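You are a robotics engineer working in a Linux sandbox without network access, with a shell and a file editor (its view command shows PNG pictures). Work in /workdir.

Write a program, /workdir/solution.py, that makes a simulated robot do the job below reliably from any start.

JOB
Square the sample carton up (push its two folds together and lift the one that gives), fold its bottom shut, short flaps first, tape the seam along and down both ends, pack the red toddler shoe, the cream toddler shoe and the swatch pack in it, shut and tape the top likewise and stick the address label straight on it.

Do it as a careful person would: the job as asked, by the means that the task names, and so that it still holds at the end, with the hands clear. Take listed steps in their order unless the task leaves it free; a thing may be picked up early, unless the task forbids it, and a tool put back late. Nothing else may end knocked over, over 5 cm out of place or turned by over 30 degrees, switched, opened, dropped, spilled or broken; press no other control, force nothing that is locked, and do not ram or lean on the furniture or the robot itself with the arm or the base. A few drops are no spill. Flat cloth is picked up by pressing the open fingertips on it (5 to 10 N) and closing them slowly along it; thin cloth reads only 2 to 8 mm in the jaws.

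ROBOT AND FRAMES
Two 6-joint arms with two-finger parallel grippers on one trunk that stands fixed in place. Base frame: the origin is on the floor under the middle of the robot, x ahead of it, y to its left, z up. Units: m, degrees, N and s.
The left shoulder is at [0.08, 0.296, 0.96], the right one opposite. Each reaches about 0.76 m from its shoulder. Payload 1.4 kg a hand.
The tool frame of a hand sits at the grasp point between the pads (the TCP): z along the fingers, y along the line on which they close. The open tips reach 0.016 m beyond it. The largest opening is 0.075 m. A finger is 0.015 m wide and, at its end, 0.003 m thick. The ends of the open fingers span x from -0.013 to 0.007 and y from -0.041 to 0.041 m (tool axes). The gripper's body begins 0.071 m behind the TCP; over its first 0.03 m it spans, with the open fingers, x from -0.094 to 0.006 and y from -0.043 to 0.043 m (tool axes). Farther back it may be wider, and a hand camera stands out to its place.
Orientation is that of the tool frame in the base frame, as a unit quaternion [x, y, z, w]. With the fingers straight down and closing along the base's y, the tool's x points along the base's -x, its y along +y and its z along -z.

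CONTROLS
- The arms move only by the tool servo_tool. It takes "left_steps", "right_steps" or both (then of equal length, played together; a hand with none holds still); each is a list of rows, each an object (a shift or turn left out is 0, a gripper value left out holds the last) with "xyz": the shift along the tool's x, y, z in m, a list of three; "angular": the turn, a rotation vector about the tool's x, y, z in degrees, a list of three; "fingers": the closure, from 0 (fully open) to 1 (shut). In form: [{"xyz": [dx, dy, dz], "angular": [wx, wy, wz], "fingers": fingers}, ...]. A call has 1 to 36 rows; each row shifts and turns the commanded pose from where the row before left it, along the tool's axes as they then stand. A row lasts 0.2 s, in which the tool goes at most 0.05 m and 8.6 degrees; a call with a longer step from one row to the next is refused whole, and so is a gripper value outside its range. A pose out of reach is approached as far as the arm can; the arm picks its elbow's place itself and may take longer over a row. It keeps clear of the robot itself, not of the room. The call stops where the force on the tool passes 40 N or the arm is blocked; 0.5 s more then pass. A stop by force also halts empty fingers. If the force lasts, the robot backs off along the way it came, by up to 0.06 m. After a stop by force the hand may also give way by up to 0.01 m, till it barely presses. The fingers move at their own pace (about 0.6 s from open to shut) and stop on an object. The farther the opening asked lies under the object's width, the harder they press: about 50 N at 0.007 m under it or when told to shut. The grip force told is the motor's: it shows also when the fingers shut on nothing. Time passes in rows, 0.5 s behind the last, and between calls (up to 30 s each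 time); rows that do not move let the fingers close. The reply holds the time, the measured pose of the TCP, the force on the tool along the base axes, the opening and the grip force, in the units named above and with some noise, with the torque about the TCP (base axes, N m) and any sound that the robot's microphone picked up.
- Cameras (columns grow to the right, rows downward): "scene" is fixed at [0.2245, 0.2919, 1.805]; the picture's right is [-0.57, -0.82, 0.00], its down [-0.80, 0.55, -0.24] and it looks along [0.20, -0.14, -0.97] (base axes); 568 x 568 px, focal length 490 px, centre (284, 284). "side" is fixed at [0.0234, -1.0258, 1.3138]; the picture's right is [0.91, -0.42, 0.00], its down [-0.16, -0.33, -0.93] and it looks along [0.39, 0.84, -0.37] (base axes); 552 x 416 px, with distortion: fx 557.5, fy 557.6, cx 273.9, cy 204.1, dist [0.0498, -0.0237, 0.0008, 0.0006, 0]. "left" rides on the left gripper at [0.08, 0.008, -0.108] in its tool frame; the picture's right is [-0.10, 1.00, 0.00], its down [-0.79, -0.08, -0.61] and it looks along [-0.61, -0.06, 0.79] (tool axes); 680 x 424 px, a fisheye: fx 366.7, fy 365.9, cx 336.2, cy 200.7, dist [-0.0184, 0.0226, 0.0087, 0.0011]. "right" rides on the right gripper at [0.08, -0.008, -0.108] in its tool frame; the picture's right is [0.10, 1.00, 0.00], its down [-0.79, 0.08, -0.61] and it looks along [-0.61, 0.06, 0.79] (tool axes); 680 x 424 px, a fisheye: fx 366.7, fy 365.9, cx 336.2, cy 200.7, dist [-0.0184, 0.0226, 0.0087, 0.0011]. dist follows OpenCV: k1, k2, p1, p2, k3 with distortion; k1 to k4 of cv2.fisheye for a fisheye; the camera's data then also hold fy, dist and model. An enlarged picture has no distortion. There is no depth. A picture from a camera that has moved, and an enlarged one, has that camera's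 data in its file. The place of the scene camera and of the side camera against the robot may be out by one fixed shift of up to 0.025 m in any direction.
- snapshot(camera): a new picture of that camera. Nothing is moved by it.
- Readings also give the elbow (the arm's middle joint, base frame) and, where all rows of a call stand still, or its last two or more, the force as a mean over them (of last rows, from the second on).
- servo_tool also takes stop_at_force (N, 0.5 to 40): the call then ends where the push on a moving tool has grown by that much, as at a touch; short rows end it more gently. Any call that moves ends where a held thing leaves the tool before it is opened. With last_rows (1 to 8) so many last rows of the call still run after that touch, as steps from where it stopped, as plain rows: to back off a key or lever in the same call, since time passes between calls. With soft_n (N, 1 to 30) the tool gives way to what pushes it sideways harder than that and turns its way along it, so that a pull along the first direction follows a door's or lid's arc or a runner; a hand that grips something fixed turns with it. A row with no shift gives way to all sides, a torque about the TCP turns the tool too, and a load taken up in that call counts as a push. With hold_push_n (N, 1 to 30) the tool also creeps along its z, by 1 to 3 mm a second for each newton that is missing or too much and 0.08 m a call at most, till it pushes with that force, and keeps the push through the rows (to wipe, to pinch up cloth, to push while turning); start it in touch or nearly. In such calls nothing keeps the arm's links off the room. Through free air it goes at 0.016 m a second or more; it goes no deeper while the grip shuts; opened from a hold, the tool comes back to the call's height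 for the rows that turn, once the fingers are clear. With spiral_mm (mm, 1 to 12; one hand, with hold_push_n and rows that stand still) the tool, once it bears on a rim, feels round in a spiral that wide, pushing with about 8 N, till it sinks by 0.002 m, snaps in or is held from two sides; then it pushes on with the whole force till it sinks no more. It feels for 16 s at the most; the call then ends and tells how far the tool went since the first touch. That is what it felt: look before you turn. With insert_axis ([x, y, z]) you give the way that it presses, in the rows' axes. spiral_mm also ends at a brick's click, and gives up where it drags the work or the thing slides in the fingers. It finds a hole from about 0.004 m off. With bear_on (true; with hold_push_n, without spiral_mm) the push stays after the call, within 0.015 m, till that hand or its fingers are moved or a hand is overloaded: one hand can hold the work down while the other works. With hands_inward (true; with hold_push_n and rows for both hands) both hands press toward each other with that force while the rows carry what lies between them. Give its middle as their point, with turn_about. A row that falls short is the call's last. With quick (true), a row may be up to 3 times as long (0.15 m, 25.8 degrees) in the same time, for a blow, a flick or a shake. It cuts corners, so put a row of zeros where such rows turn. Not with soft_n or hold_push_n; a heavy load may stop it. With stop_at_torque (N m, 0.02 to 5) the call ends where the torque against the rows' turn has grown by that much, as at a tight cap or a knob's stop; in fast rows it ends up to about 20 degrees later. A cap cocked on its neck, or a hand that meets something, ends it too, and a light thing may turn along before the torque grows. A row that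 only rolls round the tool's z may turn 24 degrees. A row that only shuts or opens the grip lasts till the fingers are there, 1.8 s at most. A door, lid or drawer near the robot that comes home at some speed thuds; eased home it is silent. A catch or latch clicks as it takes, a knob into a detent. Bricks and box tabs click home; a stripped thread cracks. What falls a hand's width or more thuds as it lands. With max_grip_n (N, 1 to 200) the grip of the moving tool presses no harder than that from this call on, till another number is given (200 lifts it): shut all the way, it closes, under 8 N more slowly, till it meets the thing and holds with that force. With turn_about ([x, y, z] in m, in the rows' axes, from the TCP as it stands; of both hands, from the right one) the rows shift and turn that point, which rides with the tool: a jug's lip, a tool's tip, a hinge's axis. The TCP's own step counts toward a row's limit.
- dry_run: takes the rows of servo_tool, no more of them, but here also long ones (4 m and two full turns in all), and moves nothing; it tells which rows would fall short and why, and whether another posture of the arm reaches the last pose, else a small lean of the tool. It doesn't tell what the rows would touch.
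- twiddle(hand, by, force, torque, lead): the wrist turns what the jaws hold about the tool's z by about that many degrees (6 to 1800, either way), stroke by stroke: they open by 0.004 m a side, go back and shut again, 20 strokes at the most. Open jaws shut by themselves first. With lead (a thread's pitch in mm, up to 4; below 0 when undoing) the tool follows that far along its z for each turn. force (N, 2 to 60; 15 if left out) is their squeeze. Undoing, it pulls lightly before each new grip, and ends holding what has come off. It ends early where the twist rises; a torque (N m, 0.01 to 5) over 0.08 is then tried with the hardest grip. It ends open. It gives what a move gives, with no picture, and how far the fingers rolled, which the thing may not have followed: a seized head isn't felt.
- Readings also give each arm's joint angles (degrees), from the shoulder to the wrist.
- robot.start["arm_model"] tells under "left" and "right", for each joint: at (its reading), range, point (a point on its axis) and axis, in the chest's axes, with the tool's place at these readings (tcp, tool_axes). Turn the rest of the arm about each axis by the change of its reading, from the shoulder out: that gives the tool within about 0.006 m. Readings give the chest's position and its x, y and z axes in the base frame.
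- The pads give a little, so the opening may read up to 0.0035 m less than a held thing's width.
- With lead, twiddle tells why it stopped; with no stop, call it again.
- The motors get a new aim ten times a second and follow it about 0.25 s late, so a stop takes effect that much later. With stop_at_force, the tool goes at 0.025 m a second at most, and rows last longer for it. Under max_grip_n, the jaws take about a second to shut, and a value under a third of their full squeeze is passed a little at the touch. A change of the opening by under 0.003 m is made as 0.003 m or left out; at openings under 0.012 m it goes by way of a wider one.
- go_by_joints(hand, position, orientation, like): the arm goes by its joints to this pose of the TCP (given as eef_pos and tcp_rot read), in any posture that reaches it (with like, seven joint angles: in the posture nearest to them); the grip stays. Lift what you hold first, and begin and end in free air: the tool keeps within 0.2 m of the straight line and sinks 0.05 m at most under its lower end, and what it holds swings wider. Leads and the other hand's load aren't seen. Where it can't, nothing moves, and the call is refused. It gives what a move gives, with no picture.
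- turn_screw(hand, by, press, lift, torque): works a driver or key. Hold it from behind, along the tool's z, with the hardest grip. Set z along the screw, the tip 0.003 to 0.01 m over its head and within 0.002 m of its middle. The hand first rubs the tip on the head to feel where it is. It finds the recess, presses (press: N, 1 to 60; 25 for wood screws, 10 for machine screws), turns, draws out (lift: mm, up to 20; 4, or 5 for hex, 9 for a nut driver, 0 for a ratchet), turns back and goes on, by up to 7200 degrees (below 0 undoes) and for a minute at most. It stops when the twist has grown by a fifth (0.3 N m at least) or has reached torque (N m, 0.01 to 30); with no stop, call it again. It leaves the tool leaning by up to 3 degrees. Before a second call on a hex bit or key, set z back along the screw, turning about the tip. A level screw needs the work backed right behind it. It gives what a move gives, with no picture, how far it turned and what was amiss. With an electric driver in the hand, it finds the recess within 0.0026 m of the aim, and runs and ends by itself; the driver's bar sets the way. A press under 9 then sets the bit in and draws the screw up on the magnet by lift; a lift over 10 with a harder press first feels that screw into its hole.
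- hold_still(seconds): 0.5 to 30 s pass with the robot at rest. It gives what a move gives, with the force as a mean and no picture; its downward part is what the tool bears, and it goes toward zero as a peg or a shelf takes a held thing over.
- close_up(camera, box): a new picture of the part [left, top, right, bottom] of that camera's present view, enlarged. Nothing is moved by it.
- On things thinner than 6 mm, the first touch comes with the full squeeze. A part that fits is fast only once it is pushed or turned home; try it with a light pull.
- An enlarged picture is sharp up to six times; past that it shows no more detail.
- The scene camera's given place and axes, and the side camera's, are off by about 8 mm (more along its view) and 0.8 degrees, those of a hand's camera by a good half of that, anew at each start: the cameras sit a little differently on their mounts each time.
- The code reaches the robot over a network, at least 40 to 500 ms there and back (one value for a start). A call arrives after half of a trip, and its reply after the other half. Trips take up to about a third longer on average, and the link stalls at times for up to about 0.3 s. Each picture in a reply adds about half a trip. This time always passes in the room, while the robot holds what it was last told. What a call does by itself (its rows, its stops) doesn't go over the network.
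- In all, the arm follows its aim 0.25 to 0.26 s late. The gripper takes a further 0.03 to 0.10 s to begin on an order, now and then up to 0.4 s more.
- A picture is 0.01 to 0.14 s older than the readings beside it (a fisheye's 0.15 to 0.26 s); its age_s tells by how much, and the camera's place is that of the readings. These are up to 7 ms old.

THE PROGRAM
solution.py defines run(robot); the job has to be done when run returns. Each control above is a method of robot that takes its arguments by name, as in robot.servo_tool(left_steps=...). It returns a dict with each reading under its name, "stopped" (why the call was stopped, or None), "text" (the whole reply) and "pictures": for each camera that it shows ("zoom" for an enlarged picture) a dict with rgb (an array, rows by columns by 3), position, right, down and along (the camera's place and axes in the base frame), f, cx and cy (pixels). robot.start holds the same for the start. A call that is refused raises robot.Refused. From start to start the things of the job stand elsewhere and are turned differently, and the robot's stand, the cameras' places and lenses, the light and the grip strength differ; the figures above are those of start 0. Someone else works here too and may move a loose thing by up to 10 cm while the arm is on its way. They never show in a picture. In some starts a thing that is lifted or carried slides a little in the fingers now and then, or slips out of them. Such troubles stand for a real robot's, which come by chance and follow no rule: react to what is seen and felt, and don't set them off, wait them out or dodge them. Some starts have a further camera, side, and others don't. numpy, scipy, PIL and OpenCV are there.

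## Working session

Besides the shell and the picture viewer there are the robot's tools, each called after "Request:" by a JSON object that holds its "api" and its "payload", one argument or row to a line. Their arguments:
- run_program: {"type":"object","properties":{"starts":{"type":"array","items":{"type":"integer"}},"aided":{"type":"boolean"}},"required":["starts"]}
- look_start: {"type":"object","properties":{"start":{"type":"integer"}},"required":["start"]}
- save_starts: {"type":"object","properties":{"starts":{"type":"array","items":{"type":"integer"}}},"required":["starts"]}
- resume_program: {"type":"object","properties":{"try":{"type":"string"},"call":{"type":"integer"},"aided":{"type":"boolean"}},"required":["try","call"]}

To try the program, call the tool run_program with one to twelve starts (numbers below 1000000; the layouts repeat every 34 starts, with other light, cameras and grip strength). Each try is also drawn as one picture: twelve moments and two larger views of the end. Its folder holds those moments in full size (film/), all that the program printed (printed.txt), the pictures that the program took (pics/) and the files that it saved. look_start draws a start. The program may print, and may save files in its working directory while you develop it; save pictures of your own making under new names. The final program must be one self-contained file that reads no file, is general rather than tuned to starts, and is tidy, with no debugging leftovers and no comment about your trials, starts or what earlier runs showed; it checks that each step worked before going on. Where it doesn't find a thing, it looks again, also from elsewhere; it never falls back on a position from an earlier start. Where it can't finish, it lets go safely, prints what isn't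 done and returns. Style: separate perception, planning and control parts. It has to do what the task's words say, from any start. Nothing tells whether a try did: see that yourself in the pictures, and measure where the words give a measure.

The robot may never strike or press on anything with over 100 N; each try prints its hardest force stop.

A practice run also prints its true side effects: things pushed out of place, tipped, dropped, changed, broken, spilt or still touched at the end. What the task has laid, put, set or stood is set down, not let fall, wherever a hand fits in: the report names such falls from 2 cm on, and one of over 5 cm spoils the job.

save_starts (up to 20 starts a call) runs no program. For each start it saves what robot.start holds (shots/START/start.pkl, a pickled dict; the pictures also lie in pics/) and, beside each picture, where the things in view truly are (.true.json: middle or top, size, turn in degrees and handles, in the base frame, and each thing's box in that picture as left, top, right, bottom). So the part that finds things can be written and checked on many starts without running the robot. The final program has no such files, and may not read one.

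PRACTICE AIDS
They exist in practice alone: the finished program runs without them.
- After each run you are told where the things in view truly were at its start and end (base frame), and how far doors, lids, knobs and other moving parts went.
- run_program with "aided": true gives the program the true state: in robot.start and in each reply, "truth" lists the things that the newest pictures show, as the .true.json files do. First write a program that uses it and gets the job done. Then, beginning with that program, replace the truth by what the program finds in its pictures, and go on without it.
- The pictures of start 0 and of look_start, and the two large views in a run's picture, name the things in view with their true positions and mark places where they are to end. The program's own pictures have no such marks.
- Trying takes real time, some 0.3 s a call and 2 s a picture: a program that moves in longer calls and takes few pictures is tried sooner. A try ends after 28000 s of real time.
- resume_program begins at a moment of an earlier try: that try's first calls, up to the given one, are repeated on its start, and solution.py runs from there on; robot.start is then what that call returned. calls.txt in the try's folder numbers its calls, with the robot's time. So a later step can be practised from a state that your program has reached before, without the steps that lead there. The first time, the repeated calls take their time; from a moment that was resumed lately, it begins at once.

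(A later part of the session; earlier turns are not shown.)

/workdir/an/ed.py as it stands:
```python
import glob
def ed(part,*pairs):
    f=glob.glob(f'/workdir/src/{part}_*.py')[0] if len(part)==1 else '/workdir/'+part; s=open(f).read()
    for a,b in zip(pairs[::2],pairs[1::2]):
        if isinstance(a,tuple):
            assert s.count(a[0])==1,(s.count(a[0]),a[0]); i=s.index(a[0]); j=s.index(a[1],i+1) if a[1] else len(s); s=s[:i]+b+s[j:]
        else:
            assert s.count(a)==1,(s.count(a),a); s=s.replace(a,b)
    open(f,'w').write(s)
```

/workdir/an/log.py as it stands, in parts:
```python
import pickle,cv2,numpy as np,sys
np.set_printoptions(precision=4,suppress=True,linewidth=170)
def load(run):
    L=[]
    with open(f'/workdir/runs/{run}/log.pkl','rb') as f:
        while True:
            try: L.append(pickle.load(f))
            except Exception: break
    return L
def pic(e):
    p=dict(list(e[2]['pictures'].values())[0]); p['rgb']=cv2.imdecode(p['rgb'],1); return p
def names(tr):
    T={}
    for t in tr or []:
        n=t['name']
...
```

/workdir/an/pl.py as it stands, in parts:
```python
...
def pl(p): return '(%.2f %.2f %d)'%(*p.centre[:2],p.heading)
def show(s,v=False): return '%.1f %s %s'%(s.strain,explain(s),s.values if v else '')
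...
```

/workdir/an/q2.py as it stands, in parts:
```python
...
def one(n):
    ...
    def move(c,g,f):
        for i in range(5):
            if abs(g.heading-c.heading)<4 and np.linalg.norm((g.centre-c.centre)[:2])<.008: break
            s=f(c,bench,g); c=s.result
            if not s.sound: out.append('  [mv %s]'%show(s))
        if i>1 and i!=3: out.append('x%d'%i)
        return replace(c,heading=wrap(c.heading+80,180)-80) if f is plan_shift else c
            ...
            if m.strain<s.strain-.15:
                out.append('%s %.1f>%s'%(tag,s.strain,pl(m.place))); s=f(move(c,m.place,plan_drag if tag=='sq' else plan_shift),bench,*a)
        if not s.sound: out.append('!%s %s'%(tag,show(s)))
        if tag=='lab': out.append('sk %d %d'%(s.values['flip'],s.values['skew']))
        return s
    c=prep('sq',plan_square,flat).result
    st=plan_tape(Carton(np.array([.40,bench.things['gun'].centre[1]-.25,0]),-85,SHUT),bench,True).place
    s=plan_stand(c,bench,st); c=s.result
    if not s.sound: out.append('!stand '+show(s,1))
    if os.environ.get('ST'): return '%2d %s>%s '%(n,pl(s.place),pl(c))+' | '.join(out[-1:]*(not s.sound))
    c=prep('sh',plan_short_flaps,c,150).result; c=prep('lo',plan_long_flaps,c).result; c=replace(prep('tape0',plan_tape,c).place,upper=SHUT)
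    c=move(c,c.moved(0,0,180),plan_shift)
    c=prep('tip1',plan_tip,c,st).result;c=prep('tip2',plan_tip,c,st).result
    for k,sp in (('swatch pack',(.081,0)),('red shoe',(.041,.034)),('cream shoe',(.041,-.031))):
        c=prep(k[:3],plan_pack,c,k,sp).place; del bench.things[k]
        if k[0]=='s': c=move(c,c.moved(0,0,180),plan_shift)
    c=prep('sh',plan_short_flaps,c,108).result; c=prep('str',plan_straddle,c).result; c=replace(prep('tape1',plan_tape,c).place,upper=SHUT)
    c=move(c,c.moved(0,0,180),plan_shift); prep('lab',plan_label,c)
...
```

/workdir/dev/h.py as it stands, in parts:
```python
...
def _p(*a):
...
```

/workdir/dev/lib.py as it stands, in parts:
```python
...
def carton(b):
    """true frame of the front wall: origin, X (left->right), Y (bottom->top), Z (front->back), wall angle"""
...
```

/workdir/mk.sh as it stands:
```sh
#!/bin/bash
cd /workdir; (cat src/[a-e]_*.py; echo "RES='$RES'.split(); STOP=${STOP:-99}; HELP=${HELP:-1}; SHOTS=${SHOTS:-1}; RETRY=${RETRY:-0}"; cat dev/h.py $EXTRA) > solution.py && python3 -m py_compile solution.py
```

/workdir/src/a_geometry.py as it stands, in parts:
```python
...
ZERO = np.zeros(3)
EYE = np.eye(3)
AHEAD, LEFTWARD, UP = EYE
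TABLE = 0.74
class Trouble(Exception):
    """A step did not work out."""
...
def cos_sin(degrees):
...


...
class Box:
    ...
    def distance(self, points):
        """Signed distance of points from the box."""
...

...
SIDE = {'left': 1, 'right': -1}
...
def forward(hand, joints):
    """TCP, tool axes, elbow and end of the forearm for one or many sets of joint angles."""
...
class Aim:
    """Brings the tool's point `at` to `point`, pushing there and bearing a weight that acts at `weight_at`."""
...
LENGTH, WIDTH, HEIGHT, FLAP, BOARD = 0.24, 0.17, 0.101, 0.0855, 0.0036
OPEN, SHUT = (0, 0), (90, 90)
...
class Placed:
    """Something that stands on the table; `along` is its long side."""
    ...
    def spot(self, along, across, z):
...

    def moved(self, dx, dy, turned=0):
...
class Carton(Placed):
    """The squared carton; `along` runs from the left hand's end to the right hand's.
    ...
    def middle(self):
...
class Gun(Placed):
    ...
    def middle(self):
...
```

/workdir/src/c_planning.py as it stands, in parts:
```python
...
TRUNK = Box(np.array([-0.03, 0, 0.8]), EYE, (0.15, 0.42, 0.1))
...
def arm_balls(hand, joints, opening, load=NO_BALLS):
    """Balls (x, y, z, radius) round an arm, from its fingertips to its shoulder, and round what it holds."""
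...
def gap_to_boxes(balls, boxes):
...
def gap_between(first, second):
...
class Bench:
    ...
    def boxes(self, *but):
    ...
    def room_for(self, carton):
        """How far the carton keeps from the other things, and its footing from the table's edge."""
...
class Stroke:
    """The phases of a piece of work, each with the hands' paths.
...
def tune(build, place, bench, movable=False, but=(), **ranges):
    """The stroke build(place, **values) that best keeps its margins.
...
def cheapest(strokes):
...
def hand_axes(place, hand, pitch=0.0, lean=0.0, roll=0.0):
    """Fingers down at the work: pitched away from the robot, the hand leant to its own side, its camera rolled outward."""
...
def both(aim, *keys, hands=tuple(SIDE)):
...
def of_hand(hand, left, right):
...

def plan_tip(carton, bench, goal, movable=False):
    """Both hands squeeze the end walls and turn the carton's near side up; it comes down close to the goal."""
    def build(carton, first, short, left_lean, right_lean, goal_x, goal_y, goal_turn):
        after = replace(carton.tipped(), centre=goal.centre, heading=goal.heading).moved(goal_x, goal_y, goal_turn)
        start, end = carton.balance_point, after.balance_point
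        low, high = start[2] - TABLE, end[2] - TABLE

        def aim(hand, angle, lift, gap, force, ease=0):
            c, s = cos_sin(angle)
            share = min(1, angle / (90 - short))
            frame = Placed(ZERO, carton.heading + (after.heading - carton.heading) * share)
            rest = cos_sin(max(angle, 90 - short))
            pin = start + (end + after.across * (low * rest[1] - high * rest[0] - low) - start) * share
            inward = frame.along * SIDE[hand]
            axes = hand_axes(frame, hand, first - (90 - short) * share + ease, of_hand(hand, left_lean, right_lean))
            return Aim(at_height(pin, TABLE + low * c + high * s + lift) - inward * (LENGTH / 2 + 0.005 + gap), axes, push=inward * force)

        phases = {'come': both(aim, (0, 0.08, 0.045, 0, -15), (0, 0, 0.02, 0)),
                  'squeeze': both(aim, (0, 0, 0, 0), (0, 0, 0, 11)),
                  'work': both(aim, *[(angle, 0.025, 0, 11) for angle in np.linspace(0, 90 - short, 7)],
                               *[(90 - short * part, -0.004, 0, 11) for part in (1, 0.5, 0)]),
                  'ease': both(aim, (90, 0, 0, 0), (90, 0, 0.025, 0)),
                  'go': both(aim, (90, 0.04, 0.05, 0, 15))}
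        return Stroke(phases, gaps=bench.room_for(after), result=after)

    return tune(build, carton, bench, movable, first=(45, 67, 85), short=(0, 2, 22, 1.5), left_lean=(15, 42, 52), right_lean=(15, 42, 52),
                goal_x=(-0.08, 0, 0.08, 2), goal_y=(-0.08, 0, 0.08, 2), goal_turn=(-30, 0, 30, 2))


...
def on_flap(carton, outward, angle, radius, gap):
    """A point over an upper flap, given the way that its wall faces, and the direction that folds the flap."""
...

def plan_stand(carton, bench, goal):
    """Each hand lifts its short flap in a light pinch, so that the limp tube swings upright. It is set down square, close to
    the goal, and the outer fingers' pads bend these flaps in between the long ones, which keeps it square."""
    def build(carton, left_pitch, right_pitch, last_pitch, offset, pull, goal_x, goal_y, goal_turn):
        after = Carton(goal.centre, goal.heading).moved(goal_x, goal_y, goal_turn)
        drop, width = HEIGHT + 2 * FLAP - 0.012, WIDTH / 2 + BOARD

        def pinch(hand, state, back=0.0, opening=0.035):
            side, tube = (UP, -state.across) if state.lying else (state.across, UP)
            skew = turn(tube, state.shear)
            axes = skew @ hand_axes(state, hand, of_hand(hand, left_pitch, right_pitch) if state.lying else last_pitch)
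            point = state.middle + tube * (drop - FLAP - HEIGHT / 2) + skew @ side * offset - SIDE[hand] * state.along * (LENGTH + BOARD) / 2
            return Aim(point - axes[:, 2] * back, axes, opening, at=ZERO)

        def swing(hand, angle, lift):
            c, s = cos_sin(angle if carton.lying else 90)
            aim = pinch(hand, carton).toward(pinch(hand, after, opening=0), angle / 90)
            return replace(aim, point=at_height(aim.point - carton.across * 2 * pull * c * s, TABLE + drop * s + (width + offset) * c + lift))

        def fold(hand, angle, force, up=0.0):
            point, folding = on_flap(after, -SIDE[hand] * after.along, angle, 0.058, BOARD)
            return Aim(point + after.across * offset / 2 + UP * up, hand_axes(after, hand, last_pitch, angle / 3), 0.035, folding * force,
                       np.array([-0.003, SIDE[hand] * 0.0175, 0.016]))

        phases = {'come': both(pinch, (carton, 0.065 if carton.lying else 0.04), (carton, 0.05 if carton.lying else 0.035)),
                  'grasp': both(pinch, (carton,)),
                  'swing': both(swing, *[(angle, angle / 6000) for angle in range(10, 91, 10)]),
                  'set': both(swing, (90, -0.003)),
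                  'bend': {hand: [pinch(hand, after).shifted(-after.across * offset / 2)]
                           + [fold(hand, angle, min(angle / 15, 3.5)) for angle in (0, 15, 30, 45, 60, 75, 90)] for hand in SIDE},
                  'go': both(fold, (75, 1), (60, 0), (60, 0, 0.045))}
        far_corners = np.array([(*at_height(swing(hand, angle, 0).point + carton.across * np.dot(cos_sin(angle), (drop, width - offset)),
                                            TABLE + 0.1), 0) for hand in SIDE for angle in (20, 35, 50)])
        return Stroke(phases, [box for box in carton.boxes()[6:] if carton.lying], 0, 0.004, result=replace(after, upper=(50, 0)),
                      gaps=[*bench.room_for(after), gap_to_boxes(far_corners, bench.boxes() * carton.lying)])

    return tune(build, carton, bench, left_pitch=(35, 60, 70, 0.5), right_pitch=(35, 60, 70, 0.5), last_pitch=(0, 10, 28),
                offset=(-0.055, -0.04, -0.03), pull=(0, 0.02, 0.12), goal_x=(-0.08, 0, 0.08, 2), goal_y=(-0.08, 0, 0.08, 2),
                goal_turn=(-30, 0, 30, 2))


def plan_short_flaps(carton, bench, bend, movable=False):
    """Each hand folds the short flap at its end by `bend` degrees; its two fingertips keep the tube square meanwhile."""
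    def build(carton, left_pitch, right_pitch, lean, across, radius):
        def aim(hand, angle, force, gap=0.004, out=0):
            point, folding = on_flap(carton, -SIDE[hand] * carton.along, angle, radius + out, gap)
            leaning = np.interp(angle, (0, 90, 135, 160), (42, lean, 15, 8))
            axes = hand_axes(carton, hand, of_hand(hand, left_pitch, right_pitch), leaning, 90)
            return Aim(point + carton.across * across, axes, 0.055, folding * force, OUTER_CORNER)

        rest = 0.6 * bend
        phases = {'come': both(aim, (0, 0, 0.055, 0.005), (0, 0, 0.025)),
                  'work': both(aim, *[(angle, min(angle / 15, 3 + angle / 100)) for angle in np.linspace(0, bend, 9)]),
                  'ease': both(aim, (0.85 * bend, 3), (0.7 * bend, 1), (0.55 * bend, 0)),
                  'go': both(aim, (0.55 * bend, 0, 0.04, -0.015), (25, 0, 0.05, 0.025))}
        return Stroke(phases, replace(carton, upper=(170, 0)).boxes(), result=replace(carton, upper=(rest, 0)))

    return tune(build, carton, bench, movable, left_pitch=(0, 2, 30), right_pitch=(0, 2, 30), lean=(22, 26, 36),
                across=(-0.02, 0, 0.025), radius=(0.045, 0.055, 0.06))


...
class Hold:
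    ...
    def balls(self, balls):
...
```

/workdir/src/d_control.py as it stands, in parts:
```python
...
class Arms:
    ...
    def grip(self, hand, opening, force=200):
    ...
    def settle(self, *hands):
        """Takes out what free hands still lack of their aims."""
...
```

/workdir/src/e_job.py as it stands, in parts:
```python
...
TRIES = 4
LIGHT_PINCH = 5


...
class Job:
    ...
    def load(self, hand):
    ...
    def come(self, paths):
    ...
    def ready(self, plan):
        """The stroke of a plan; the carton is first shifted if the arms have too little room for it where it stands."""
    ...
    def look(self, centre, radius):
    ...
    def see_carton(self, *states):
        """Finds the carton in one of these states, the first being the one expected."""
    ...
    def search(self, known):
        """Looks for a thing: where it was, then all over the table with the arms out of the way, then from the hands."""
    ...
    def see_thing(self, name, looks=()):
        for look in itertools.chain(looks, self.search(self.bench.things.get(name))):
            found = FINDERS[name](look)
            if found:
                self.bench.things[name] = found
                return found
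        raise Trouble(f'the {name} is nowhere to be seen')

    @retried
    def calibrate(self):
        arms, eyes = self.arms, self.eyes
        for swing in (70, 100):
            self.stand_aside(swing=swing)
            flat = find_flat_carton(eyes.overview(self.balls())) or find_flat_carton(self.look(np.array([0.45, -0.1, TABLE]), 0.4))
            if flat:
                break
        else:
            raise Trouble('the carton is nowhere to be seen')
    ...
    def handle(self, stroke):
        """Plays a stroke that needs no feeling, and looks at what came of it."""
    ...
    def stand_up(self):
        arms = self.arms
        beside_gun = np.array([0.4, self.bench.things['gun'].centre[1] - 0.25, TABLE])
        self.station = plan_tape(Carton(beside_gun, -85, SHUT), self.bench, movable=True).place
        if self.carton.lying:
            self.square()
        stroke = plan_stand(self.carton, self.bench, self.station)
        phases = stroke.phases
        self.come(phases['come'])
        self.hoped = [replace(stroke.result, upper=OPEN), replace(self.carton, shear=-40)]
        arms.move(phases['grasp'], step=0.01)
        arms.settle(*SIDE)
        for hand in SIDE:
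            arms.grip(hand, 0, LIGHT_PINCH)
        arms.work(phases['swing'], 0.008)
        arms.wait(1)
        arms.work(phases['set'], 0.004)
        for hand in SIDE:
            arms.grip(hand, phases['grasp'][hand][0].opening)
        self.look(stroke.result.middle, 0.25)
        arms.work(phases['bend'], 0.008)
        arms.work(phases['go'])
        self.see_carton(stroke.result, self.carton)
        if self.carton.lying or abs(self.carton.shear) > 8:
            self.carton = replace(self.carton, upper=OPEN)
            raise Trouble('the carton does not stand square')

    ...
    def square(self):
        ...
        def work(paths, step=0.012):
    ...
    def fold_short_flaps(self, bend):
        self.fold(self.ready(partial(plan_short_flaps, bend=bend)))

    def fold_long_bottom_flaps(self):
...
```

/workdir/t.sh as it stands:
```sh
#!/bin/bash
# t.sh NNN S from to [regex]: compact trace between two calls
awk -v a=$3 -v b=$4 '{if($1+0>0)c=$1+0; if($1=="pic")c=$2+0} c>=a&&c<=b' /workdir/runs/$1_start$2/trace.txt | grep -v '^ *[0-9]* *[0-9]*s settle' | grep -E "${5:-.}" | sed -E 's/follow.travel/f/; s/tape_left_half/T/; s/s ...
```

```bash
cd /workdir/an && cat > q5.py <<'EOF'
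from pl import *
import re
o=pickle.load(open('/workdir/runs/044_start34/body.pkl','rb')); S=[]; free=[]; other=[]
for h,w,t in o:
    m=re.search(r"\(row (\d+): (.*?); short by ([\d.]+) m",t)
    if not m: free.append((h,w[-1])); continue
    i=int(m[1])
    if 'body' not in m[2] or i<8: other.append((i,m[2])); continue
    p=forward(h,w)[0]; back=float(m[3])/np.linalg.norm(p[i]-p[i-1]); j=i-min(back,3); S.append((h,w[int(j)]+(w[int(j)+1]-w[int(j)])*(j%1)))
print(len(S),len(free),len(other),set(x for _,x in other))
B=np.array([arm_balls('left',q,0.)[:-7] for h,q in S]); F=np.array([arm_balls('left',q,0.)[:-7] for h,q in free])
def gaps(x,B):
    front,top,side,rad,ctop,cx,cam,fin,fore,wr=x
    r=B[...,3].copy(); r[:,19]+=cam; r[:,:10]+=fin; r[:,20:]+=fore; r[:,10:18]+=wr
    d1=Box(np.array([front-.15,0,top-.2]),EYE,(.15,side,.2)).distance(B[...,:3])
    e=np.stack([np.hypot(B[...,0]-cx,np.abs(B[...,1])-.3)-rad,B[...,2]-ctop],-1); d2=np.linalg.norm(e.clip(0),axis=-1)+e.max(-1).clip(None,0)
    return np.stack([d1-r,d2-r],1)
x0=np.array([.12,.9,.42,.07,1.0,.06,0,0,0,0])
x=least_squares(lambda x:np.r_[gaps(x,B).min((1,2)),gaps(x,F).min((1,2)).clip(None,0),.05*(x-x0)]/.005,x0,loss='soft_l1').x
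print(x); g=gaps(x,B); m=g.min((1,2)); k=g.reshape(len(g),-1).argmin(1)
for kk in sorted(set(k)): print(divmod(kk,g.shape[2]),(k==kk).sum(),(np.percentile(m[k==kk],(0,20,50,80,100))*1000).round())
print('free',np.sort(gaps(x,F).min((1,2)))[:8].round(3))
for i in np.argsort(-m)[:10]: print('%.3f'%m[i],divmod(k[i],g.shape[2]),B[i,k[i]%g.shape[2],:3].round(3),S[i][1].round())
EOF
python3 q5.py
```

```text
236 22 2 {'the arm would meet the other arm'}
[ 0.1578  0.8592  0.4306  0.0387  1.0099  0.0822 -0.0112  0.0068  0.0127  0.0005]
(np.int64(0), np.int64(0)) 49 [-35.  -4.  -1.   3.  13.]
(np.int64(0), np.int64(3)) 4 [-0.  0.  1.  3.  4.]
(np.int64(0), np.int64(4)) 3 [-7. -6. -4. -3. -2.]
(np.int64(0), np.int64(5)) 5 [-5. -4.  6.  7.  9.]
(np.int64(0), np.int64(6)) 5 [-3. -1.  2.  4.  4.]
(np.int64(0), np.int64(7)) 4 [-2. -1.  1.  3.  4.]
(np.int64(0), np.int64(9)) 1 [9. 9. 9. 9. 9.]
(np.int64(0), np.int64(10)) 10 [-1.  1.  3.  6.  8.]
(np.int64(0), np.int64(11)) 11 [-7. -3. -1.  6. 18.]
(np.int64(0), np.int64(12)) 2 [-5. -2.  2.  5.  8.]
(np.int64(0), np.int64(13)) 2 [-2. -1. -0.  1.  1.]
(np.int64(0), np.int64(14)) 5 [-10.  -2.   1.   5.  11.]
(np.int64(0), np.int64(15)) 7 [ 1.  2.  3.  7. 10.]
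(np.int64(0), np.int64(16)) 1 [-6. -6. -6. -6. -6.]
(np.int64(0), np.int64(17)) 12 [-14.  -9.  -6.  -3.   1.]
(np.int64(0), np.int64(18)) 1 [-9. -9. -9. -9. -9.]
(np.int64(0), np.int64(19)) 72 [-56.  -4.   0.   6.  18.]
(np.int64(0), np.int64(20)) 6 [-5. -4. -3. -0.  0.]
(np.int64(0), np.int64(21)) 1 [-5. -5. -5. -5. -5.]
(np.int64(1), np.int64(7)) 1 [18. 18. 18. 18. 18.]
(np.int64(1), np.int64(10)) 4 [-13.  -6.  -0.   5.  12.]
(np.int64(1), np.int64(11)) 1 [3. 3. 3. 3. 3.]
(np.int64(1), np.int64(14)) 3 [-8. -4.  2.  6.  9.]
(np.int64(1), np.int64(17)) 2 [-19. -15. -10.  -5.  -2.]
(np.int64(1), np.int64(19)) 15 [-22.  -6.  -2.   5.  16.]
(np.int64(1), np.int64(20)) 3 [-9. -5.  2. 10. 16.]
(np.int64(1), np.int64(21)) 6 [-5.  1.  3.  9. 14.]
free [-0.014 -0.009 -0.003 -0.002 -0.001  0.     0.001  0.003]
0.018 (np.int64(1), np.int64(7)) [0.091 0.373 1.006] [-74. -31. 135.  82.  79. -26.]
0.018 (np.int64(0), np.int64(19)) [0.188 0.408 0.793] [-37.  34. 129.  67. 166. 109.]
0.018 (np.int64(0), np.int64(11)) [0.192 0.238 0.828] [  3.  68. 123.  78.  25.  82.]
0.017 (np.int64(0), np.int64(19)) [ 0.187 -0.034  0.799] [ 57.  39. 110.  50. 126. 111.]
0.016 (np.int64(1), np.int64(19)) [0.116 0.359 0.974] [-62. -32. 144.  37. 103.  14.]
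0.016 (np.int64(1), np.int64(20)) [0.108 0.216 1.061] [ 60. -34. 165.  -5.  46.  12.]
0.014 (np.int64(1), np.int64(21)) [0.174 0.35  1.03 ] [-24.   9. 166. -30. 153. -29.]
0.013 (np.int64(0), np.int64(0)) [0.174 0.124 0.878] [ 93.  -7. 145.  37. 136.   6.]
0.013 (np.int64(0), np.int64(19)) [ 0.184 -0.062  0.826] [ 71.  23. 124.  20. 161. 103.]
0.012 (np.int64(0), np.int64(19)) [0.183 0.159 0.863] [ 12.   7. 152.  26. 108.  75.]
```

```bash
cd /workdir
cd an && cat > /tmp/e.py <<'EOF'
from ed import ed
ed('c', "TRUNK = Box(np.array([-0.03, 0, 0.8]), EYE, (0.15, 0.42, 0.1))",
"TRUNK = Box(np.array([0, 0, 0.66]), EYE, (0.165, 0.435, 0.205))\nSHOULDERS = np.array([(0.08, 0.3 * side, z, 0.055) for side in (1, -1) for z in (0.88, 0.92, 0.96)])",
"""    return np.min([(outer[..., 2] - outer[..., 3]).min(-1) - TABLE, gap_to_boxes(outer, [TRUNK]) - 0.01,
                   gap_between(balls[..., :-9, :], balls[..., -4:, :]) - 0.015], axis=0)""",
"""    return np.min([(outer[..., 2] - outer[..., 3]).min(-1) - TABLE, gap_to_boxes(balls[..., :-9, :], [TRUNK]),
                   gap_between(balls[..., :-8, :], SHOULDERS), gap_between(balls[..., :-9, :], balls[..., -4:, :]) - 0.015], axis=0)""")
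EOF
PYTHONPATH=. python3 /tmp/e.py; cd ..; cat > dev/x2.py <<'EOF'
def _x(job):
    arms = job.arms; r = arms.robot
    st = plan_stand(job.carton, job.bench, job.carton); ph = st.phases; _p('strain', st.strain, st.result, job.carton)
    job.come(ph['come']); arms.move(ph['grasp'], step=.01); arms.settle(*SIDE)
    job.look(job.carton.middle, .25)
    for i in range(len(ph['bend']['left'])):
        arms.work({h: [p[i]] for h, p in ph['bend'].items()}, .008)
        if i in (3, 7): job.look(job.carton.middle, .25)
    arms.work(ph['go']); job.see_carton(st.result)
    raise Trouble('end')
Job.fold_short_flaps = lambda job, b: _x(job)
EOF
RES="039_start34 59" EXTRA=dev/x2.py ./mk.sh; ./t.sh 039 48 118 140 | cut -c1-200
```

```text
 pic 118 
 SEE gun [526 168] 5.2 err [8 1] 0.2 
119 f.come l[0 1 2] r[-3 5 3] c[375 -99 876] h-104 t-89 w92 b:97,96,90,90 
120 come.handle l[-4 -3 2] r[3 -2 0] c[375 -99 876] h-104 t-89 w92 b:97,96,90,90 
122 handle.SQUEEZE l[0 0 0] r[0 0 0] c[375 -99 876] h-103 t-89 w92 b:97,96,90,90 
!! Trying again: right hand out of reach, approached as far as the arm can: row 5 (row 5: the arm would meet the robot's body; short by 0.015 m and 4.0 degrees).
123 draw_back.let_go.ready l[0 6 -2] r[2 -5 0] c[375 -99 876] h-103 t-89 w92 b:97,96,90,90 
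124 f.aside l[-2 7 16] r[1 -3 8] c[224 -217 876] h0 t-89 w92 b:-,96,-,- 
 pic 125 
 SEE carton 0.4s [381 -99] -104.3 err [157 118] 75.7 shear 3 BAD
126 f.come l[6 5 -4] r[0 3 1] c[375 -99 876] h-103 t-89 w92 b:97,96,90,90 
127 come.handle l[-2 2 -3] r[3 -3 -1] c[375 -99 876] h-104 t-89 w92 b:97,96,90,90 
130 handle.SQUEEZE l[0 0 0] r[0 0 0] c[375 -99 876] h-103 t-89 w92 b:97,96,90,90 
!! Trying again: right hand out of reach, approached as far as the arm can: row 4 (row 4: the arm would meet the robot's body; short by 0.006 m and 2.0 degrees).
131 draw_back.let_go.ready l[-4 7 1] r[1 -4 -1] c[375 -99 876] h-104 t-89 w92 b:97,96,90,90 
132 f.aside l[5 8 15] r[2 -2 5] c[224 -217 876] h0 t-89 w92 b:-,96,-,- 
 pic 133 
 SEE carton 0.5s [381 -99] -104.3 err [157 118] 75.7 shear 3 BAD
134 f.come l[8 5 0] r[-2 3 0] c[375 -99 876] h-103 t-89 w92 b:97,96,90,90 
135 come.handle l[-2 5 -5] r[3 -4 -2] c[375 -99 876] h-104 t-89 w92 b:97,96,90,90 
138 handle.SQUEEZE l[0 0 0] r[0 0 0] c[375 -99 876] h-103 t-89 w92 b:97,96,90,90 
!! Trying again: right hand out of reach, approached as far as the arm can: row 4 (row 4: the arm would meet the robot's body; short by 0.007 m and 2.0 degrees).
139 draw_back.let_go.ready l[-3 7 1] r[-1 -4 0] c[375 -99 876] h-103 t-89 w92 b:97,96,90,90 
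140 f.aside l[2 7 13] r[0 -1 6] c[224 -217 876] h0 t-89 w92 b:-,96,-,- 
```

Request:
{"api": "resume_program", "payload": {
  "try": "039_start34",
  "call": 59,
  "aided": true
}}

```text
start 34: the program ran to its end; ended at 170 s after 21 calls; force stops 0; side effects: none; picture: runs/045_start34/film.png
truly, at the start (base frame, m): toddler shoe middle [0.398, 0.37, 0.762], turned 8.0 degrees; sample carton inside top [0.455, 0.069, 0.828], turned -84.0 degrees; toddler shoe middle [0.404, 0.509, 0.763], turned 98.0 degrees; swatch pack middle [0.49, 0.474, 0.752], turned -108.0 degrees; address label middle [0.504, -0.318, 0.815], turned -84.0 degrees; sample carton back bottom flap middle [0.423, -0.105, 0.752], turned to 0.0 degrees (shut 90.0, open 0.0); sample carton front bottom flap middle [0.406, 0.064, 0.742], turned to 0.0 degrees (shut 90.0, open 0.0); sample carton left bottom flap middle [0.406, 0.099, 0.749], turned to 0.0 degrees (shut 90.0, open 0.0); sample carton right bottom flap middle [0.431, -0.14, 0.745], turned to -0.0 degrees (shut 90.0, open 0.0); sample carton back wall middle [0.516, -0.096, 0.752], turned to 178.0 degrees (shut 90.0, open 0.0); sample carton left wall middle [0.495, 0.108, 0.749], turned to 2.0 degrees (shut 90.0, open 0.0); sample carton back top flap middle [0.61, -0.086, 0.752], turned to 0.0 degrees (shut 90.0, open 0.0); sample carton front top flap middle [0.592, 0.083, 0.742], turned to 0.0 degrees (shut 90.0, open 0.0); sample carton left top flap middle [0.585, 0.117, 0.749], turned to 0.0 degrees (shut 90.0, open 0.0); sample carton right top flap middle [0.609, -0.121, 0.745], turned to -0.0 degrees (shut 90.0, open 0.0); label feeder middle [0.53, -0.316, 0.777], turned -84.0 degrees
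truly, at the end (base frame, m): sample carton middle [0.333, -0.045, 0.876], turned -84.0 degrees; toddler shoe middle [0.398, 0.37, 0.762], turned 8.0 degrees; sample carton inside top [0.419, -0.036, 0.921], turned -84.0 degrees; toddler shoe middle [0.404, 0.509, 0.763], turned 98.0 degrees; swatch pack middle [0.49, 0.474, 0.752], turned -108.0 degrees; address label middle [0.504, -0.318, 0.815], turned -84.0 degrees; sample carton right wall middle [0.432, -0.16, 0.876], turned to 87.7 degrees (shut 90.0, open 0.0); sample carton right bottom flap middle [0.43, -0.13, 0.954], turned to 44.4 degrees (shut 90.0, open 0.0); cream jar middle [0.448, -0.721, 0.763], turned -84.0 degrees; label feeder middle [0.53, -0.316, 0.777], turned -84.0 degrees
truly, parts that move: sample carton back bottom flap turns from 90 (shut) to 0 (open) degrees: 0 at the start, -5.8 to 0.1 on the way, -1.5 at the end; sample carton front bottom flap turns from 90 (shut) to 0 (open) degrees: 0 at the start, -6.7 to 0.1 on the way, -1.4 at the end; sample carton left bottom flap turns from 90 (shut) to 0 (open) degrees: 0 at the start, 0 to 74.8 on the way, 42.4 at the end; sample carton right bottom flap turns from 90 (shut) to 0 (open) degrees: -0 at the start, -0 to 85.1 on the way, 44.4 at the end; sample carton back wall turns from 90 (shut) to 0 (open) degrees: 178 at the start, 92.3 to 178 on the way, 92.3 at the end; sample carton left wall turns from 90 (shut) to 0 (open) degrees: 2 at the start, 2 to 87.7 on the way, 87.7 at the end; sample carton back top flap turns from 90 (shut) to 0 (open) degrees: 0 at the start, 0 to 0 on the way, 0 at the end; sample carton front top flap turns from 90 (shut) to 0 (open) degrees: 0 at the start, -2.3 to 1 on the way, 0.8 at the end
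FAILED 3 fold the short bottom flaps Trouble('end')
```

```bash
cd /workdir && ./t.sh 045 34 0 200
```

```text
=== 3 fold the short bottom flaps (call 59, real 0s)
strain 0.03226249818907989 Carton(centre=array([ 0.414, -0.043, 0.74 ]), heading=np.float64(-83.4755189612822), upper=(50, 0), lower=(0, 0), lying=False, shear=0.0) Carto
60 f.come l[3 3 -6] r[2 -3 0] c[416 -36 876] h-82 t-89 w82 
61 come l[-1 -2 1] r[-2 1 1] c[416 -36 876] h-82 t-89 w82 
63 l[-1 -2 2] r[0 0 -1] c[416 -36 876] h-82 t-89 w82 
 pic 65 
66 l[0 0 -5] r[2 0 -2] c[416 -36 876] h-82 t-89 w82 
67 l[0 -4 -4] r[-1 1 1] c[415 -38 876] h-82 t-89 w82 
68 l[2 -11 0]f1 r[-2 9 1]f1 c[415 -38 876] h-82 t-89 w82 b:6,5,0,0 
69 l[4 -19 -3]f2 r[-4 15 -3]f2 c[415 -38 876] h-82 t-89 w82 b:12,12,0,0 
 pic 70 
71 l[4 -21 -6]f3 r[-5 16 -6]f3 c[415 -38 876] h-82 t-89 w82 b:26,24,-1,-1 
72 l[5 -17 -8]f3 r[-7 13 -10]f3 c[416 -38 876] h-82 t-89 w82 b:45,42,-5,-4 
73 l[2 -21 -17]f3 r[-12 16 -19]f3 c[420 -37 876] h-82 t-89 w82 b:50,47,-6,-5 t:0,0,-2,- 
74 l[-9 -13 -18]f3 r[-10 9 -9]f3 c[424 -38 876] h-84 t-89 w87 b:71,82,-1,-2 t:0,0,-2,- 
 pic 75 
76 l[-2 0 -5] r[0 2 -3] c[419 -39 876] h-83 t-89 w87 b:42,44,-1,-1 
 pic 77 
 SEE carton 0.1s NONE 
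78 f.aside l[1 1 -1] r[3 -2 -1] b:-,44,-,- 
 pic 79 
 SEE carton 0.1s [418 -45] -85.1 shear -3 
TROUBLE end
!! FAILED 3 fold the short bottom flaps Trouble('end')
 pic 80  scene
```

```bash
cd /workdir
grep -E '===|!!|TROUBLE' runs/039_start41/trace.txt | cut -c1-110; ./t.sh 039 41 200 330 'WORK|SEE carton|===' | cut -c1-100
```

```text
=== 0 find the things (call 0, real 0s)
=== 1 square the carton up (call 33, real 63s)
!! Trying again: the carton does not go where it is needed.
!! Trying again: the carton does not go where it is needed.
=== 2 stand it bottom up (call 160, real 344s)
=== 3 fold the short bottom flaps (call 169, real 368s)
=== 4 fold the long bottom flaps (call 178, real 403s)
=== 5 tape the bottom (call 187, real 436s)
=== 6 lay the carton down (call 300, real 830s)
=== 7 stand it on its bottom (call 309, real 854s)
=== 8 pack the swatch pack (call 318, real 880s)
=== 9 turn the free end to the right (call 345, real 951s)
=== 10 pack the red shoe (call 372, real 1037s)
=== 11 pack the cream shoe (call 399, real 1111s)
=== 12 fold the short top flaps (call 427, real 1178s)
!! Trying again: the carton is not as it should be.
TROUBLE the carton is not as it should be
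!! FAILED 12 fold the short top flaps Trouble('the carton is not as it should be')
 SEE carton 0.2s [437 -67] -101.9 err [-1 4] -0.0 
237 handle.WORK l[-4 -5 0]f7 r[6 -2 -2]f7 c[439 -68 877] h-28 t-89 w91 b:91,93,90,90 
 SEE carton 0.3s [438 -65] -28.6 err [-1 3] 0.1 
246 handle.WORK l[-4 -1 -7]f7 r[6 1 -1]f7 c[438 -73 880] h62 t-87 w91 b:91,93,90,90 
 SEE carton 0.3s [439 -70] 64.6 err [0 3] 1.4 
255 handle.WORK l[5 4 -3]f7 r[0 -1 -4]f7 c[437 -71 877] h77 t-89 w91 b:91,93,90,90 
 SEE carton 0.3s [436 -67] 77.0 err [-2 4] 0.2 
 SEE carton 0.3s [438 -67] -103.1 err [-2 4] 0.3 
=== 6 lay the carton down (call 300, real 830s)
306 handle.WORK l[0 2 -2]f10 r[-1 -3 -7]f10 c[436 -73 831] h89 t-1 w91 b:91,92,90,90 
 SEE carton 0.3s [437 -69] -90.5 err [-3 4] 0.3 
=== 7 stand it on its bottom (call 309, real 854s)
315 handle.WORK l[-3 -1 2]f11 r[-2 -5 -11]f11 c[438 -71 793] h90 t89 w91 b:90,91,90,90 
 SEE carton 0.3s [436 -69] -89.2 err [-2 3] 0.1 
=== 8 pack the swatch pack (call 318, real 880s)
```

```bash
cd /workdir/an && cat > /tmp/e.py <<'EOF'
from ed import ed
ed('c', ('def plan_stand(', 'def plan_short_flaps('), '''def plan_bend(carton, bench):
    """The outer fingers' pads, which do not skid, bend the short flaps in between the long ones; that squares and stiffens the tube."""
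    def build(carton, left_pitch, right_pitch, across):
        def aim(hand, angle, force, gap=BOARD, up=0.0):
            point, folding = on_flap(carton, -SIDE[hand] * carton.along, angle, 0.058, gap)
            axes = hand_axes(carton, hand, of_hand(hand, left_pitch, right_pitch), 6 + angle / 4)
            return Aim(point + carton.across * (across + SIDE[hand] * 0.0012 * carton.shear) + UP * up, axes, 0.04, folding * force,
                       np.array([-0.003, SIDE[hand] * 0.02, 0.016]))

        phases = {'come': both(aim, (0, 0, 0.022, 0.06), (0, 0, 0.018)),
                  'work': both(aim, *[(angle, min(angle / 8, 4)) for angle in range(0, 91, 15)]),
                  'ease': both(aim, (75, 1), (55, 0)),
                  'go': both(aim, (50, 0, BOARD, 0.065))}
        return Stroke(phases, replace(carton, upper=(170, 0)).boxes(), 0, 0.004, result=replace(carton, upper=(48, 0), shear=0.0))

    return tune(build, carton, bench, left_pitch=(0, 8, 30), right_pitch=(0, 8, 30), across=(-0.035, -0.015, 0.01))


''',
'def plan_tip(', '''def plan_stand(carton, bench, goal):
    """The tube is too limp to be squeezed, so one hand stands it up by its upper long flap; it comes down close to the goal."""
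    def build(carton, hand, first, last, lean, along, pull, goal_x, goal_y, goal_turn):
        after = Carton(goal.centre, goal.heading, shear=-7.0).moved(goal_x, goal_y, goal_turn)
        height, length = 2 * (carton.middle[2] - TABLE) - BOARD / 2, HEIGHT + 2 * FLAP

        def footing(angle):
            """The far lower edge, on which the tube rolls."""
            start, end = carton.spot(0, length / 2, TABLE), after.spot(0.01, -WIDTH / 2 - BOARD, TABLE)
            share = np.interp(angle, (9, 40, 90 - last), (0, pull, 1))
            return Placed(start + (end - start) * share, carton.heading + (after.heading - carton.heading) * share)

        def aim(angle, up=0.0, opening=0.0, back=0.0):
            c, s = cos_sin(angle)
            edge, reach = footing(angle), length - 0.012
            axes = hand_axes(edge, hand, np.clip(90 - angle, last, first), lean, 90)
            return Aim(edge.spot(along, height * s - reach * c, TABLE + height * c + reach * s + up) - axes[:, 2] * back, axes, opening, at=ZERO)

        phases = {'come': [aim(0, 0, 0.05, back) for back in (0.065, 0.045)],
                  'grasp': [aim(0, 0, 0.05)],
                  'hook': [aim(4, 0.004, 0.035), aim(9, 0, 0.02)],
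                  'swing': [aim(angle, 0.012 * (angle > 95 - first)) for angle in np.linspace(18, 90 - last, 8)] + [aim(90 - last, -0.003)],
                  'set': [aim(90 - last, 0, 0.03), aim(90, 0, 0.03)],
                  'go': [aim(90, 0.02, 0.04, 0.035)]}
        far_corners = np.array([(*footing(angle).spot(end * LENGTH / 2, height * cos_sin(angle)[1], TABLE + 0.14), 0)
                                for end in (-1, 1) for angle in (9, 25, 40)])
        return Stroke({name: {hand: path} for name, path in phases.items()}, result=after,
                      gaps=[*bench.room_for(after), gap_to_boxes(far_corners, bench.boxes()) + 0.03])

    return cheapest(tune(partial(build, hand=hand), carton, bench, first=(62, 78, 85, 2), last=(0, 0, 22, 2), lean=(-10, 25, 50, 0.5),
                         along=(-0.06, 0, 0.06), pull=(0.2, 0.45, 0.9, 0.5), goal_x=(-0.08, 0, 0.08, 2), goal_y=(-0.08, 0, 0.08, 2),
                         goal_turn=(-30, 0, 30, 2)) for hand in SIDE)


def plan_tip(''')
ed('e', ('''        stroke = plan_stand(self.carton''', '''    @retried
    def tip('''), '''            stroke = plan_stand(self.carton, self.bench, self.station)
            phases, (hand,) = stroke.phases, stroke.phases['come']
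            self.come(phases['come'])
            self.hoped = [stroke.result, replace(self.carton, shear=-40)]
            arms.move(phases['grasp'], step=0.01)
            arms.settle(hand)
            arms.work(phases['hook'], 0.008)
            arms.grip(hand, 0, 25)
            arms.work(phases['swing'])
            arms.grip(hand, 0.03)
            arms.work(phases['set'], 0.006)
            arms.move(phases['go'], step=0.015)
            self.see_carton(*self.hoped, self.carton)
        if isinstance(self.carton, FlatCarton) or self.carton.lying:
            raise Trouble('the carton did not stand up')

''', "        if self.carton.lying:\n            self.square()", "        if isinstance(self.carton, FlatCarton) or self.carton.lying:\n            self.square()",
"LIGHT_PINCH = 5\n", "",
"""        self.fold(self.ready(partial(plan_short_flaps, bend=bend)))
""", """        if self.carton.upper == self.carton.lower == OPEN:
            self.handle(plan_bend(self.carton, self.bench))
        self.fold(self.ready(partial(plan_short_flaps, bend=bend)))
""")
ed('an/q2.py', "    if os.environ.get('ST'): return '%2d %s>%s '%(n,pl(s.place),pl(c))+' | '.join(out[-1:]*(not s.sound))",
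"    b=plan_bend(c,bench); c=b.result\n    if not b.sound: out.append('!bend '+show(b))\n    if os.environ.get('ST'): return '%2d %s %s %d %d %d '%(n,pl(c),s.values['hand'][0],s.values['first'],s.values['last'],s.values['lean'])+' | '.join(o for o in out if o[0]=='!')", "show(s,1))\n    b=", "show(s))\n    b=")
EOF
PYTHONPATH=. python3 /tmp/e.py; ST=1 python3 q2.py | cut -c1-150
```

```text
 0 (0.43 -0.04 -82) l 78 1 50 
 1 (0.38 -0.12 -86) l 78 1 50 
 2 (0.39 -0.11 -85) l 78 1 50 
 3 (0.39 -0.12 -98) r 78 1 37 
 4 (0.48 -0.07 -76) l 76 4 50 
 5 (0.40 -0.11 -85) l 78 2 50 
 6 (0.39 -0.11 -85) l 78 1 50 
 7 (0.41 -0.08 -84) l 78 2 50 
 8 (0.42 -0.07 -82) l 77 1 50 
 9 (0.39 -0.12 -100) r 77 2 33 
10 (0.38 -0.13 -86) l 78 1 50 
11 (0.40 -0.11 -85) l 78 1 50 
12 (0.40 -0.10 -84) l 78 1 50 
13 (0.42 -0.07 -82) l 77 1 50 
14 (0.40 -0.11 -84) l 78 1 50 
15 (0.39 -0.11 -85) l 78 1 50 
16 (0.39 -0.11 -99) r 78 2 34 
17 (0.40 -0.10 -84) l 78 1 50 
18 (0.39 -0.11 -85) l 78 1 50 
19 (0.41 -0.08 -83) l 76 1 50 
20 (0.39 -0.13 -96) r 77 0 49 
21 (0.42 -0.05 -98) r 78 2 40 
22 (0.39 -0.11 -85) l 78 1 50 
23 (0.39 -0.11 -85) l 78 1 50 
24 (0.43 -0.04 -82) l 78 0 50 
25 (0.37 -0.14 -88) l 78 0 50 
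26 (0.38 -0.11 -85) l 77 1 50 
27 (0.42 -0.07 -82) l 78 1 50 
28 (0.43 -0.04 -82) l 78 1 50 
29 (0.39 -0.11 -85) l 78 1 50 
30 (0.41 -0.08 -83) l 78 1 50 
31 (0.39 -0.11 -85) l 78 1 50 
32 (0.40 -0.09 -84) l 78 1 50 
33 (0.39 -0.11 -85) l 78 1 50 
```

```bash
cd /workdir/an && cat > /tmp/e.py <<'EOF'
from ed import ed
ed('c', "edge.spot(along, height * s", "edge.spot(-SIDE[hand] * along, height * s", "length - 0.012", "length - 0.015", "lean=(-10, 25, 50, 0.5)", "lean=(-10, 25, 46, 0.5)", "along=(-0.06, 0, 0.06), pull", "along=(0, 0.01, 0.05), pull")
EOF
PYTHONPATH=. python3 /tmp/e.py; cd ..; RES="039_start39 49" STOP=5 ./mk.sh
```

```text
(no output)
```

Request:
{"api": "resume_program", "payload": {
  "try": "039_start39",
  "call": 49,
  "aided": true
}}

```text
start 39: the program ran to its end; ended at 249 s after 39 calls; force stops 0; side effects: none; picture: runs/046_start39/film.png
truly, at the start (base frame, m): toddler shoe middle [0.395, 0.424, 0.762], turned 2.0 degrees; sample carton inside top [0.439, -0.04, 0.828], turned -91.0 degrees; toddler shoe middle [0.384, 0.321, 0.763], turned 11.0 degrees; swatch pack middle [0.578, 0.352, 0.752], turned 60.0 degrees; address label middle [0.439, -0.43, 0.815], turned -91.0 degrees; sample carton front bottom flap middle [0.389, -0.038, 0.742], turned to 0.0 degrees (shut 90.0, open 0.0); sample carton left bottom flap middle [0.394, -0.003, 0.749], turned to 0.0 degrees (shut 90.0, open 0.0); sample carton back bottom flap middle [0.385, -0.208, 0.752], turned to 0.0 degrees (shut 90.0, open 0.0); sample carton right bottom flap middle [0.388, -0.243, 0.745], turned to -0.0 degrees (shut 90.0, open 0.0); sample carton left wall middle [0.484, -0.006, 0.749], turned to 2.0 degrees (shut 90.0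, open 0.0); sample carton back wall middle [0.479, -0.211, 0.752], turned to 178.0 degrees (shut 90.0, open 0.0); sample carton right wall middle [0.478, -0.246, 0.745], turned to 2.0 degrees (shut 90.0, open 0.0); sample carton front top flap middle [0.577, -0.043, 0.742], turned to 0.0 degrees (shut 90.0, open 0.0); sample carton left top flap middle [0.574, -0.008, 0.749], turned to 0.0 degrees (shut 90.0, open 0.0); sample carton back top flap middle [0.573, -0.213, 0.752], turned to 0.0 degrees (shut 90.0, open 0.0); red tape gun middle [0.502, 0.148, 0.769], turned 9.0 degrees
truly, at the end (base frame, m): sample carton middle [0.286, -0.094, 0.876], turned -102.0 degrees; toddler shoe middle [0.395, 0.424, 0.762], turned 2.0 degrees; sample carton inside top [0.371, -0.111, 0.921], turned -102.0 degrees; toddler shoe middle [0.384, 0.321, 0.763], turned 11.0 degrees; swatch pack middle [0.578, 0.352, 0.752], turned 60.0 degrees; address label middle [0.439, -0.43, 0.815], turned -91.0 degrees; sample carton front bottom flap middle [0.32, -0.101, 0.953], turned to 53.4 degrees (shut 90.0, open 0.0); sample carton back bottom flap middle [0.423, -0.116, 0.953], turned to 53.4 degrees (shut 90.0, open 0.0); sample carton left bottom flap middle [0.389, -0.031, 0.918], turned to 96.5 degrees (shut 90.0, open 0.0); sample carton right bottom flap middle [0.354, -0.185, 0.919], turned to 95.4 degrees (shut 90.0, open 0.0); sample carton back wall middle [0.457, -0.123, 0.876], turned to 87.9 degrees (shut 90.0, open 0.0); sample carton left wall middle [0.396, 0.011, 0.876], turned to 92.1 degrees (shut 90.0, open 0.0); sample carton right wall middle [0.347, -0.228, 0.876], turned to 92.1 degrees (shut 90.0, open 0.0); sample carton front top flap middle [0.286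, -0.094, 0.783], turned to 1.0 degrees (shut 90.0, open 0.0); sample carton back top flap middle [0.457, -0.123, 0.783], turned to -0.6 degrees (shut 90.0, open 0.0); sample carton left top flap middle [0.396, 0.011, 0.787], turned to -0.0 degrees (shut 90.0, open 0.0)
truly, parts that move: sample carton front bottom flap turns from 90 (shut) to 0 (open) degrees: 0 at the start, 0 to 90.4 on the way, 53.4 at the end; sample carton left bottom flap turns from 90 (shut) to 0 (open) degrees: 0 at the start, 0 to 158.3 on the way, 96.5 at the end; sample carton back bottom flap turns from 90 (shut) to 0 (open) degrees: 0 at the start, -4.9 to 90.4 on the way, 53.4 at the end; sample carton right bottom flap turns from 90 (shut) to 0 (open) degrees: -0 at the start, -0 to 156.3 on the way, 95.4 at the end; sample carton left wall turns from 90 (shut) to 0 (open) degrees: 2 at the start, 2 to 93.7 on the way, 92.1 at the end; sample carton back wall turns from 90 (shut) to 0 (open) degrees: 178 at the start, 86.3 to 178 on the way, 87.9 at the end; sample carton right wall turns from 90 (shut) to 0 (open) degrees: 2 at the start, 2 to 93.7 on the way, 92.1 at the end; sample carton front top flap turns from 90 (shut) to 0 (open) degrees: 0 at the start, 0 to 1.2 on the way, 1 at the end
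done 248.8
```

```bash
cd /workdir && ./t.sh 046 39 0 200 | grep -vE 'pic|f.aside|f.come'
```

```text
=== 2 stand it bottom up (call 49, real 0s)
52 come.stand_up l[-1 3 -4] c[482 -92 828] h-89 t0 w93 
55 stand_up.GRASP l[2 3 -6] c[482 -92 828] h-89 t0 w93 
57 stand_up.HOOK l[1 0 6] c[494 -92 840] h-91 t-5 w91 
 59 grip left 0.000 -> 0.0030 ('red tape gun', False, 'in tool', '[252 -158 -60]', 'at', '[503 151 769]', 9.0, 0)
60 stand_up.SWING l[12 5 -11] c[373 -112 886] h-85 t-85 w89 
 61 grip left 0.030 -> 0.0301 ('red tape gun', False, 'in tool', '[332 50 2]', 'at', '[503 151 769]', 9.0, 0)
62 stand_up.SET l[4 2 -6] c[374 -111 876] h-91 t-89 w89 
63 stand_up.GO l[-1 1 5] c[374 -111 876] h-91 t-89 w89 
 SEE carton 0.5s [380 -108] -91.6 err [5 3] -0.5 shear -1 
=== 3 fold the short bottom flaps (call 64, real 42s)
66 come.handle l[0 1 2] r[-2 0 1] c[374 -111 876] h-91 t-89 w89 
67 handle.WORK l[0 -5 2]f4 r[-3 7 3]f4 c[374 -109 876] h-91 t-89 w89 b:96,95,0,0 
68 handle.EASE l[-2 0 -9] r[-3 2 -1] c[375 -109 876] h-91 t-89 w89 b:52,55,0,0 
69 handle.GO l[0 -1 -8] r[0 1 -2] c[375 -109 876] h-91 t-89 w89 b:49,48,0,0 
 SEE carton 2.1s NONE 
 SEE carton 0.2s [380 -106] -92.2 err [6 3] -0.6 shear -1 
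 PLAN strain 0.04
74 come.fold l[1 1 -2] r[-2 0 1] c[375 -109 876] h-91 t-89 w89 b:49,48,0,0 
75 fold.WORK l[-2 -9 -2]f4 r[4 7 3]f4 c[375 -109 876] h-91 t-89 w89 b:155,153,0,0 
77 fold.EASE l[-4 0 1] r[-1 2 -1] c[375 -109 876] h-91 t-89 w89 b:96,95,0,0 
78 fold.GO l[-4 -2 0] r[-1 3 0] c[375 -109 876] h-91 t-89 w89 b:96,95,0,0 
 SEE carton 0.2s [380 -105] -91.9 err [5 4] -0.3 shear -2 
=== 4 fold the long bottom flaps (call 79, real 105s)
 PLAN strain 0.01
81 come.fold l[1 2 -2] r[-2 -1 1] c[375 -109 876] h-91 t-89 w89 b:96,95,0,0 
84 fold.WORK l[-1 -4 0]f7 r[-5 -1 -1]f7 c[371 -108 876] h-101 t-89 w92 b:96,95,90,89 
86 fold.EASE l[-2 1 -2] r[4 -1 -4] c[371 -108 876] h-101 t-89 w92 b:96,95,53,53 
87 fold.GO l[-2 1 0] r[3 0 -6] c[371 -108 876] h-101 t-89 w92 b:96,95,53,53 
 SEE carton 0.2s [376 -104] -101.8 err [4 5] -0.2 shear 1 
!! done 248.8
```

```bash
cd /workdir
./t.sh 039 41 427 460 | cut -c1-150
```

```text
 pic 427 
 SEE carton 0.2s [437 -69] -88.3 err [-3 4] -0.1 
=== 12 fold the short top flaps (call 427, real 1178s)
 PLAN strain 0.00
428 f.come l[-3 1 -2] r[-1 0 -2] c[440 -73 792] h-88 t89 w91 b:89,89,-,- 
429 come.fold l[1 2 -2] r[2 0 3] c[440 -73 792] h-88 t89 w91 b:89,89,-,- 
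431 fold.WORK l[1 -12 -1]f4 r[-1 10 -2]f4 c[440 -73 792] h-88 t89 w91 b:89,89,90,- 
433 fold.EASE l[0 -1 7] r[2 2 -1] c[440 -73 792] h-88 t89 w91 b:89,89,-,90 t:67,67,1,0 
434 fold.GO l[-1 -3 3] r[1 1 -1] c[440 -73 792] h-88 t89 w91 b:89,89,-,90 t:67,67,1,0 
 pic 435 
 SEE carton 1.0s NONE 
436 f.aside l[2 3 3] r[2 -1 -1] t:-,67,-,- 
 pic 437 
 SEE carton 1.0s NONE 
438 f.aside l[0 -2 3] r[-1 0 -2] 
 pic 439 
 SEE carton 1.0s NONE 
!! Trying again: the carton is not as it should be.
440 draw_back.let_go l[-1 0 0] r[-2 1 0] 
441 f.aside l[1 7 3] r[0 -1 4] 
 pic 442 
 SEE carton 2.1s NONE 
443 f.aside l[-1 -4 -1] r[-2 1 -1] t:-,67,-,- 
 pic 444 
 SEE carton 1.9s NONE 
445 f.aside l[-2 -6 -2] r[1 -3 0] 
 pic 446 
 SEE carton 1.9s NONE 
TROUBLE the carton is not as it should be
!! FAILED 12 fold the short top flaps Trouble('the carton is not as it should be')
 pic 447  scene
```

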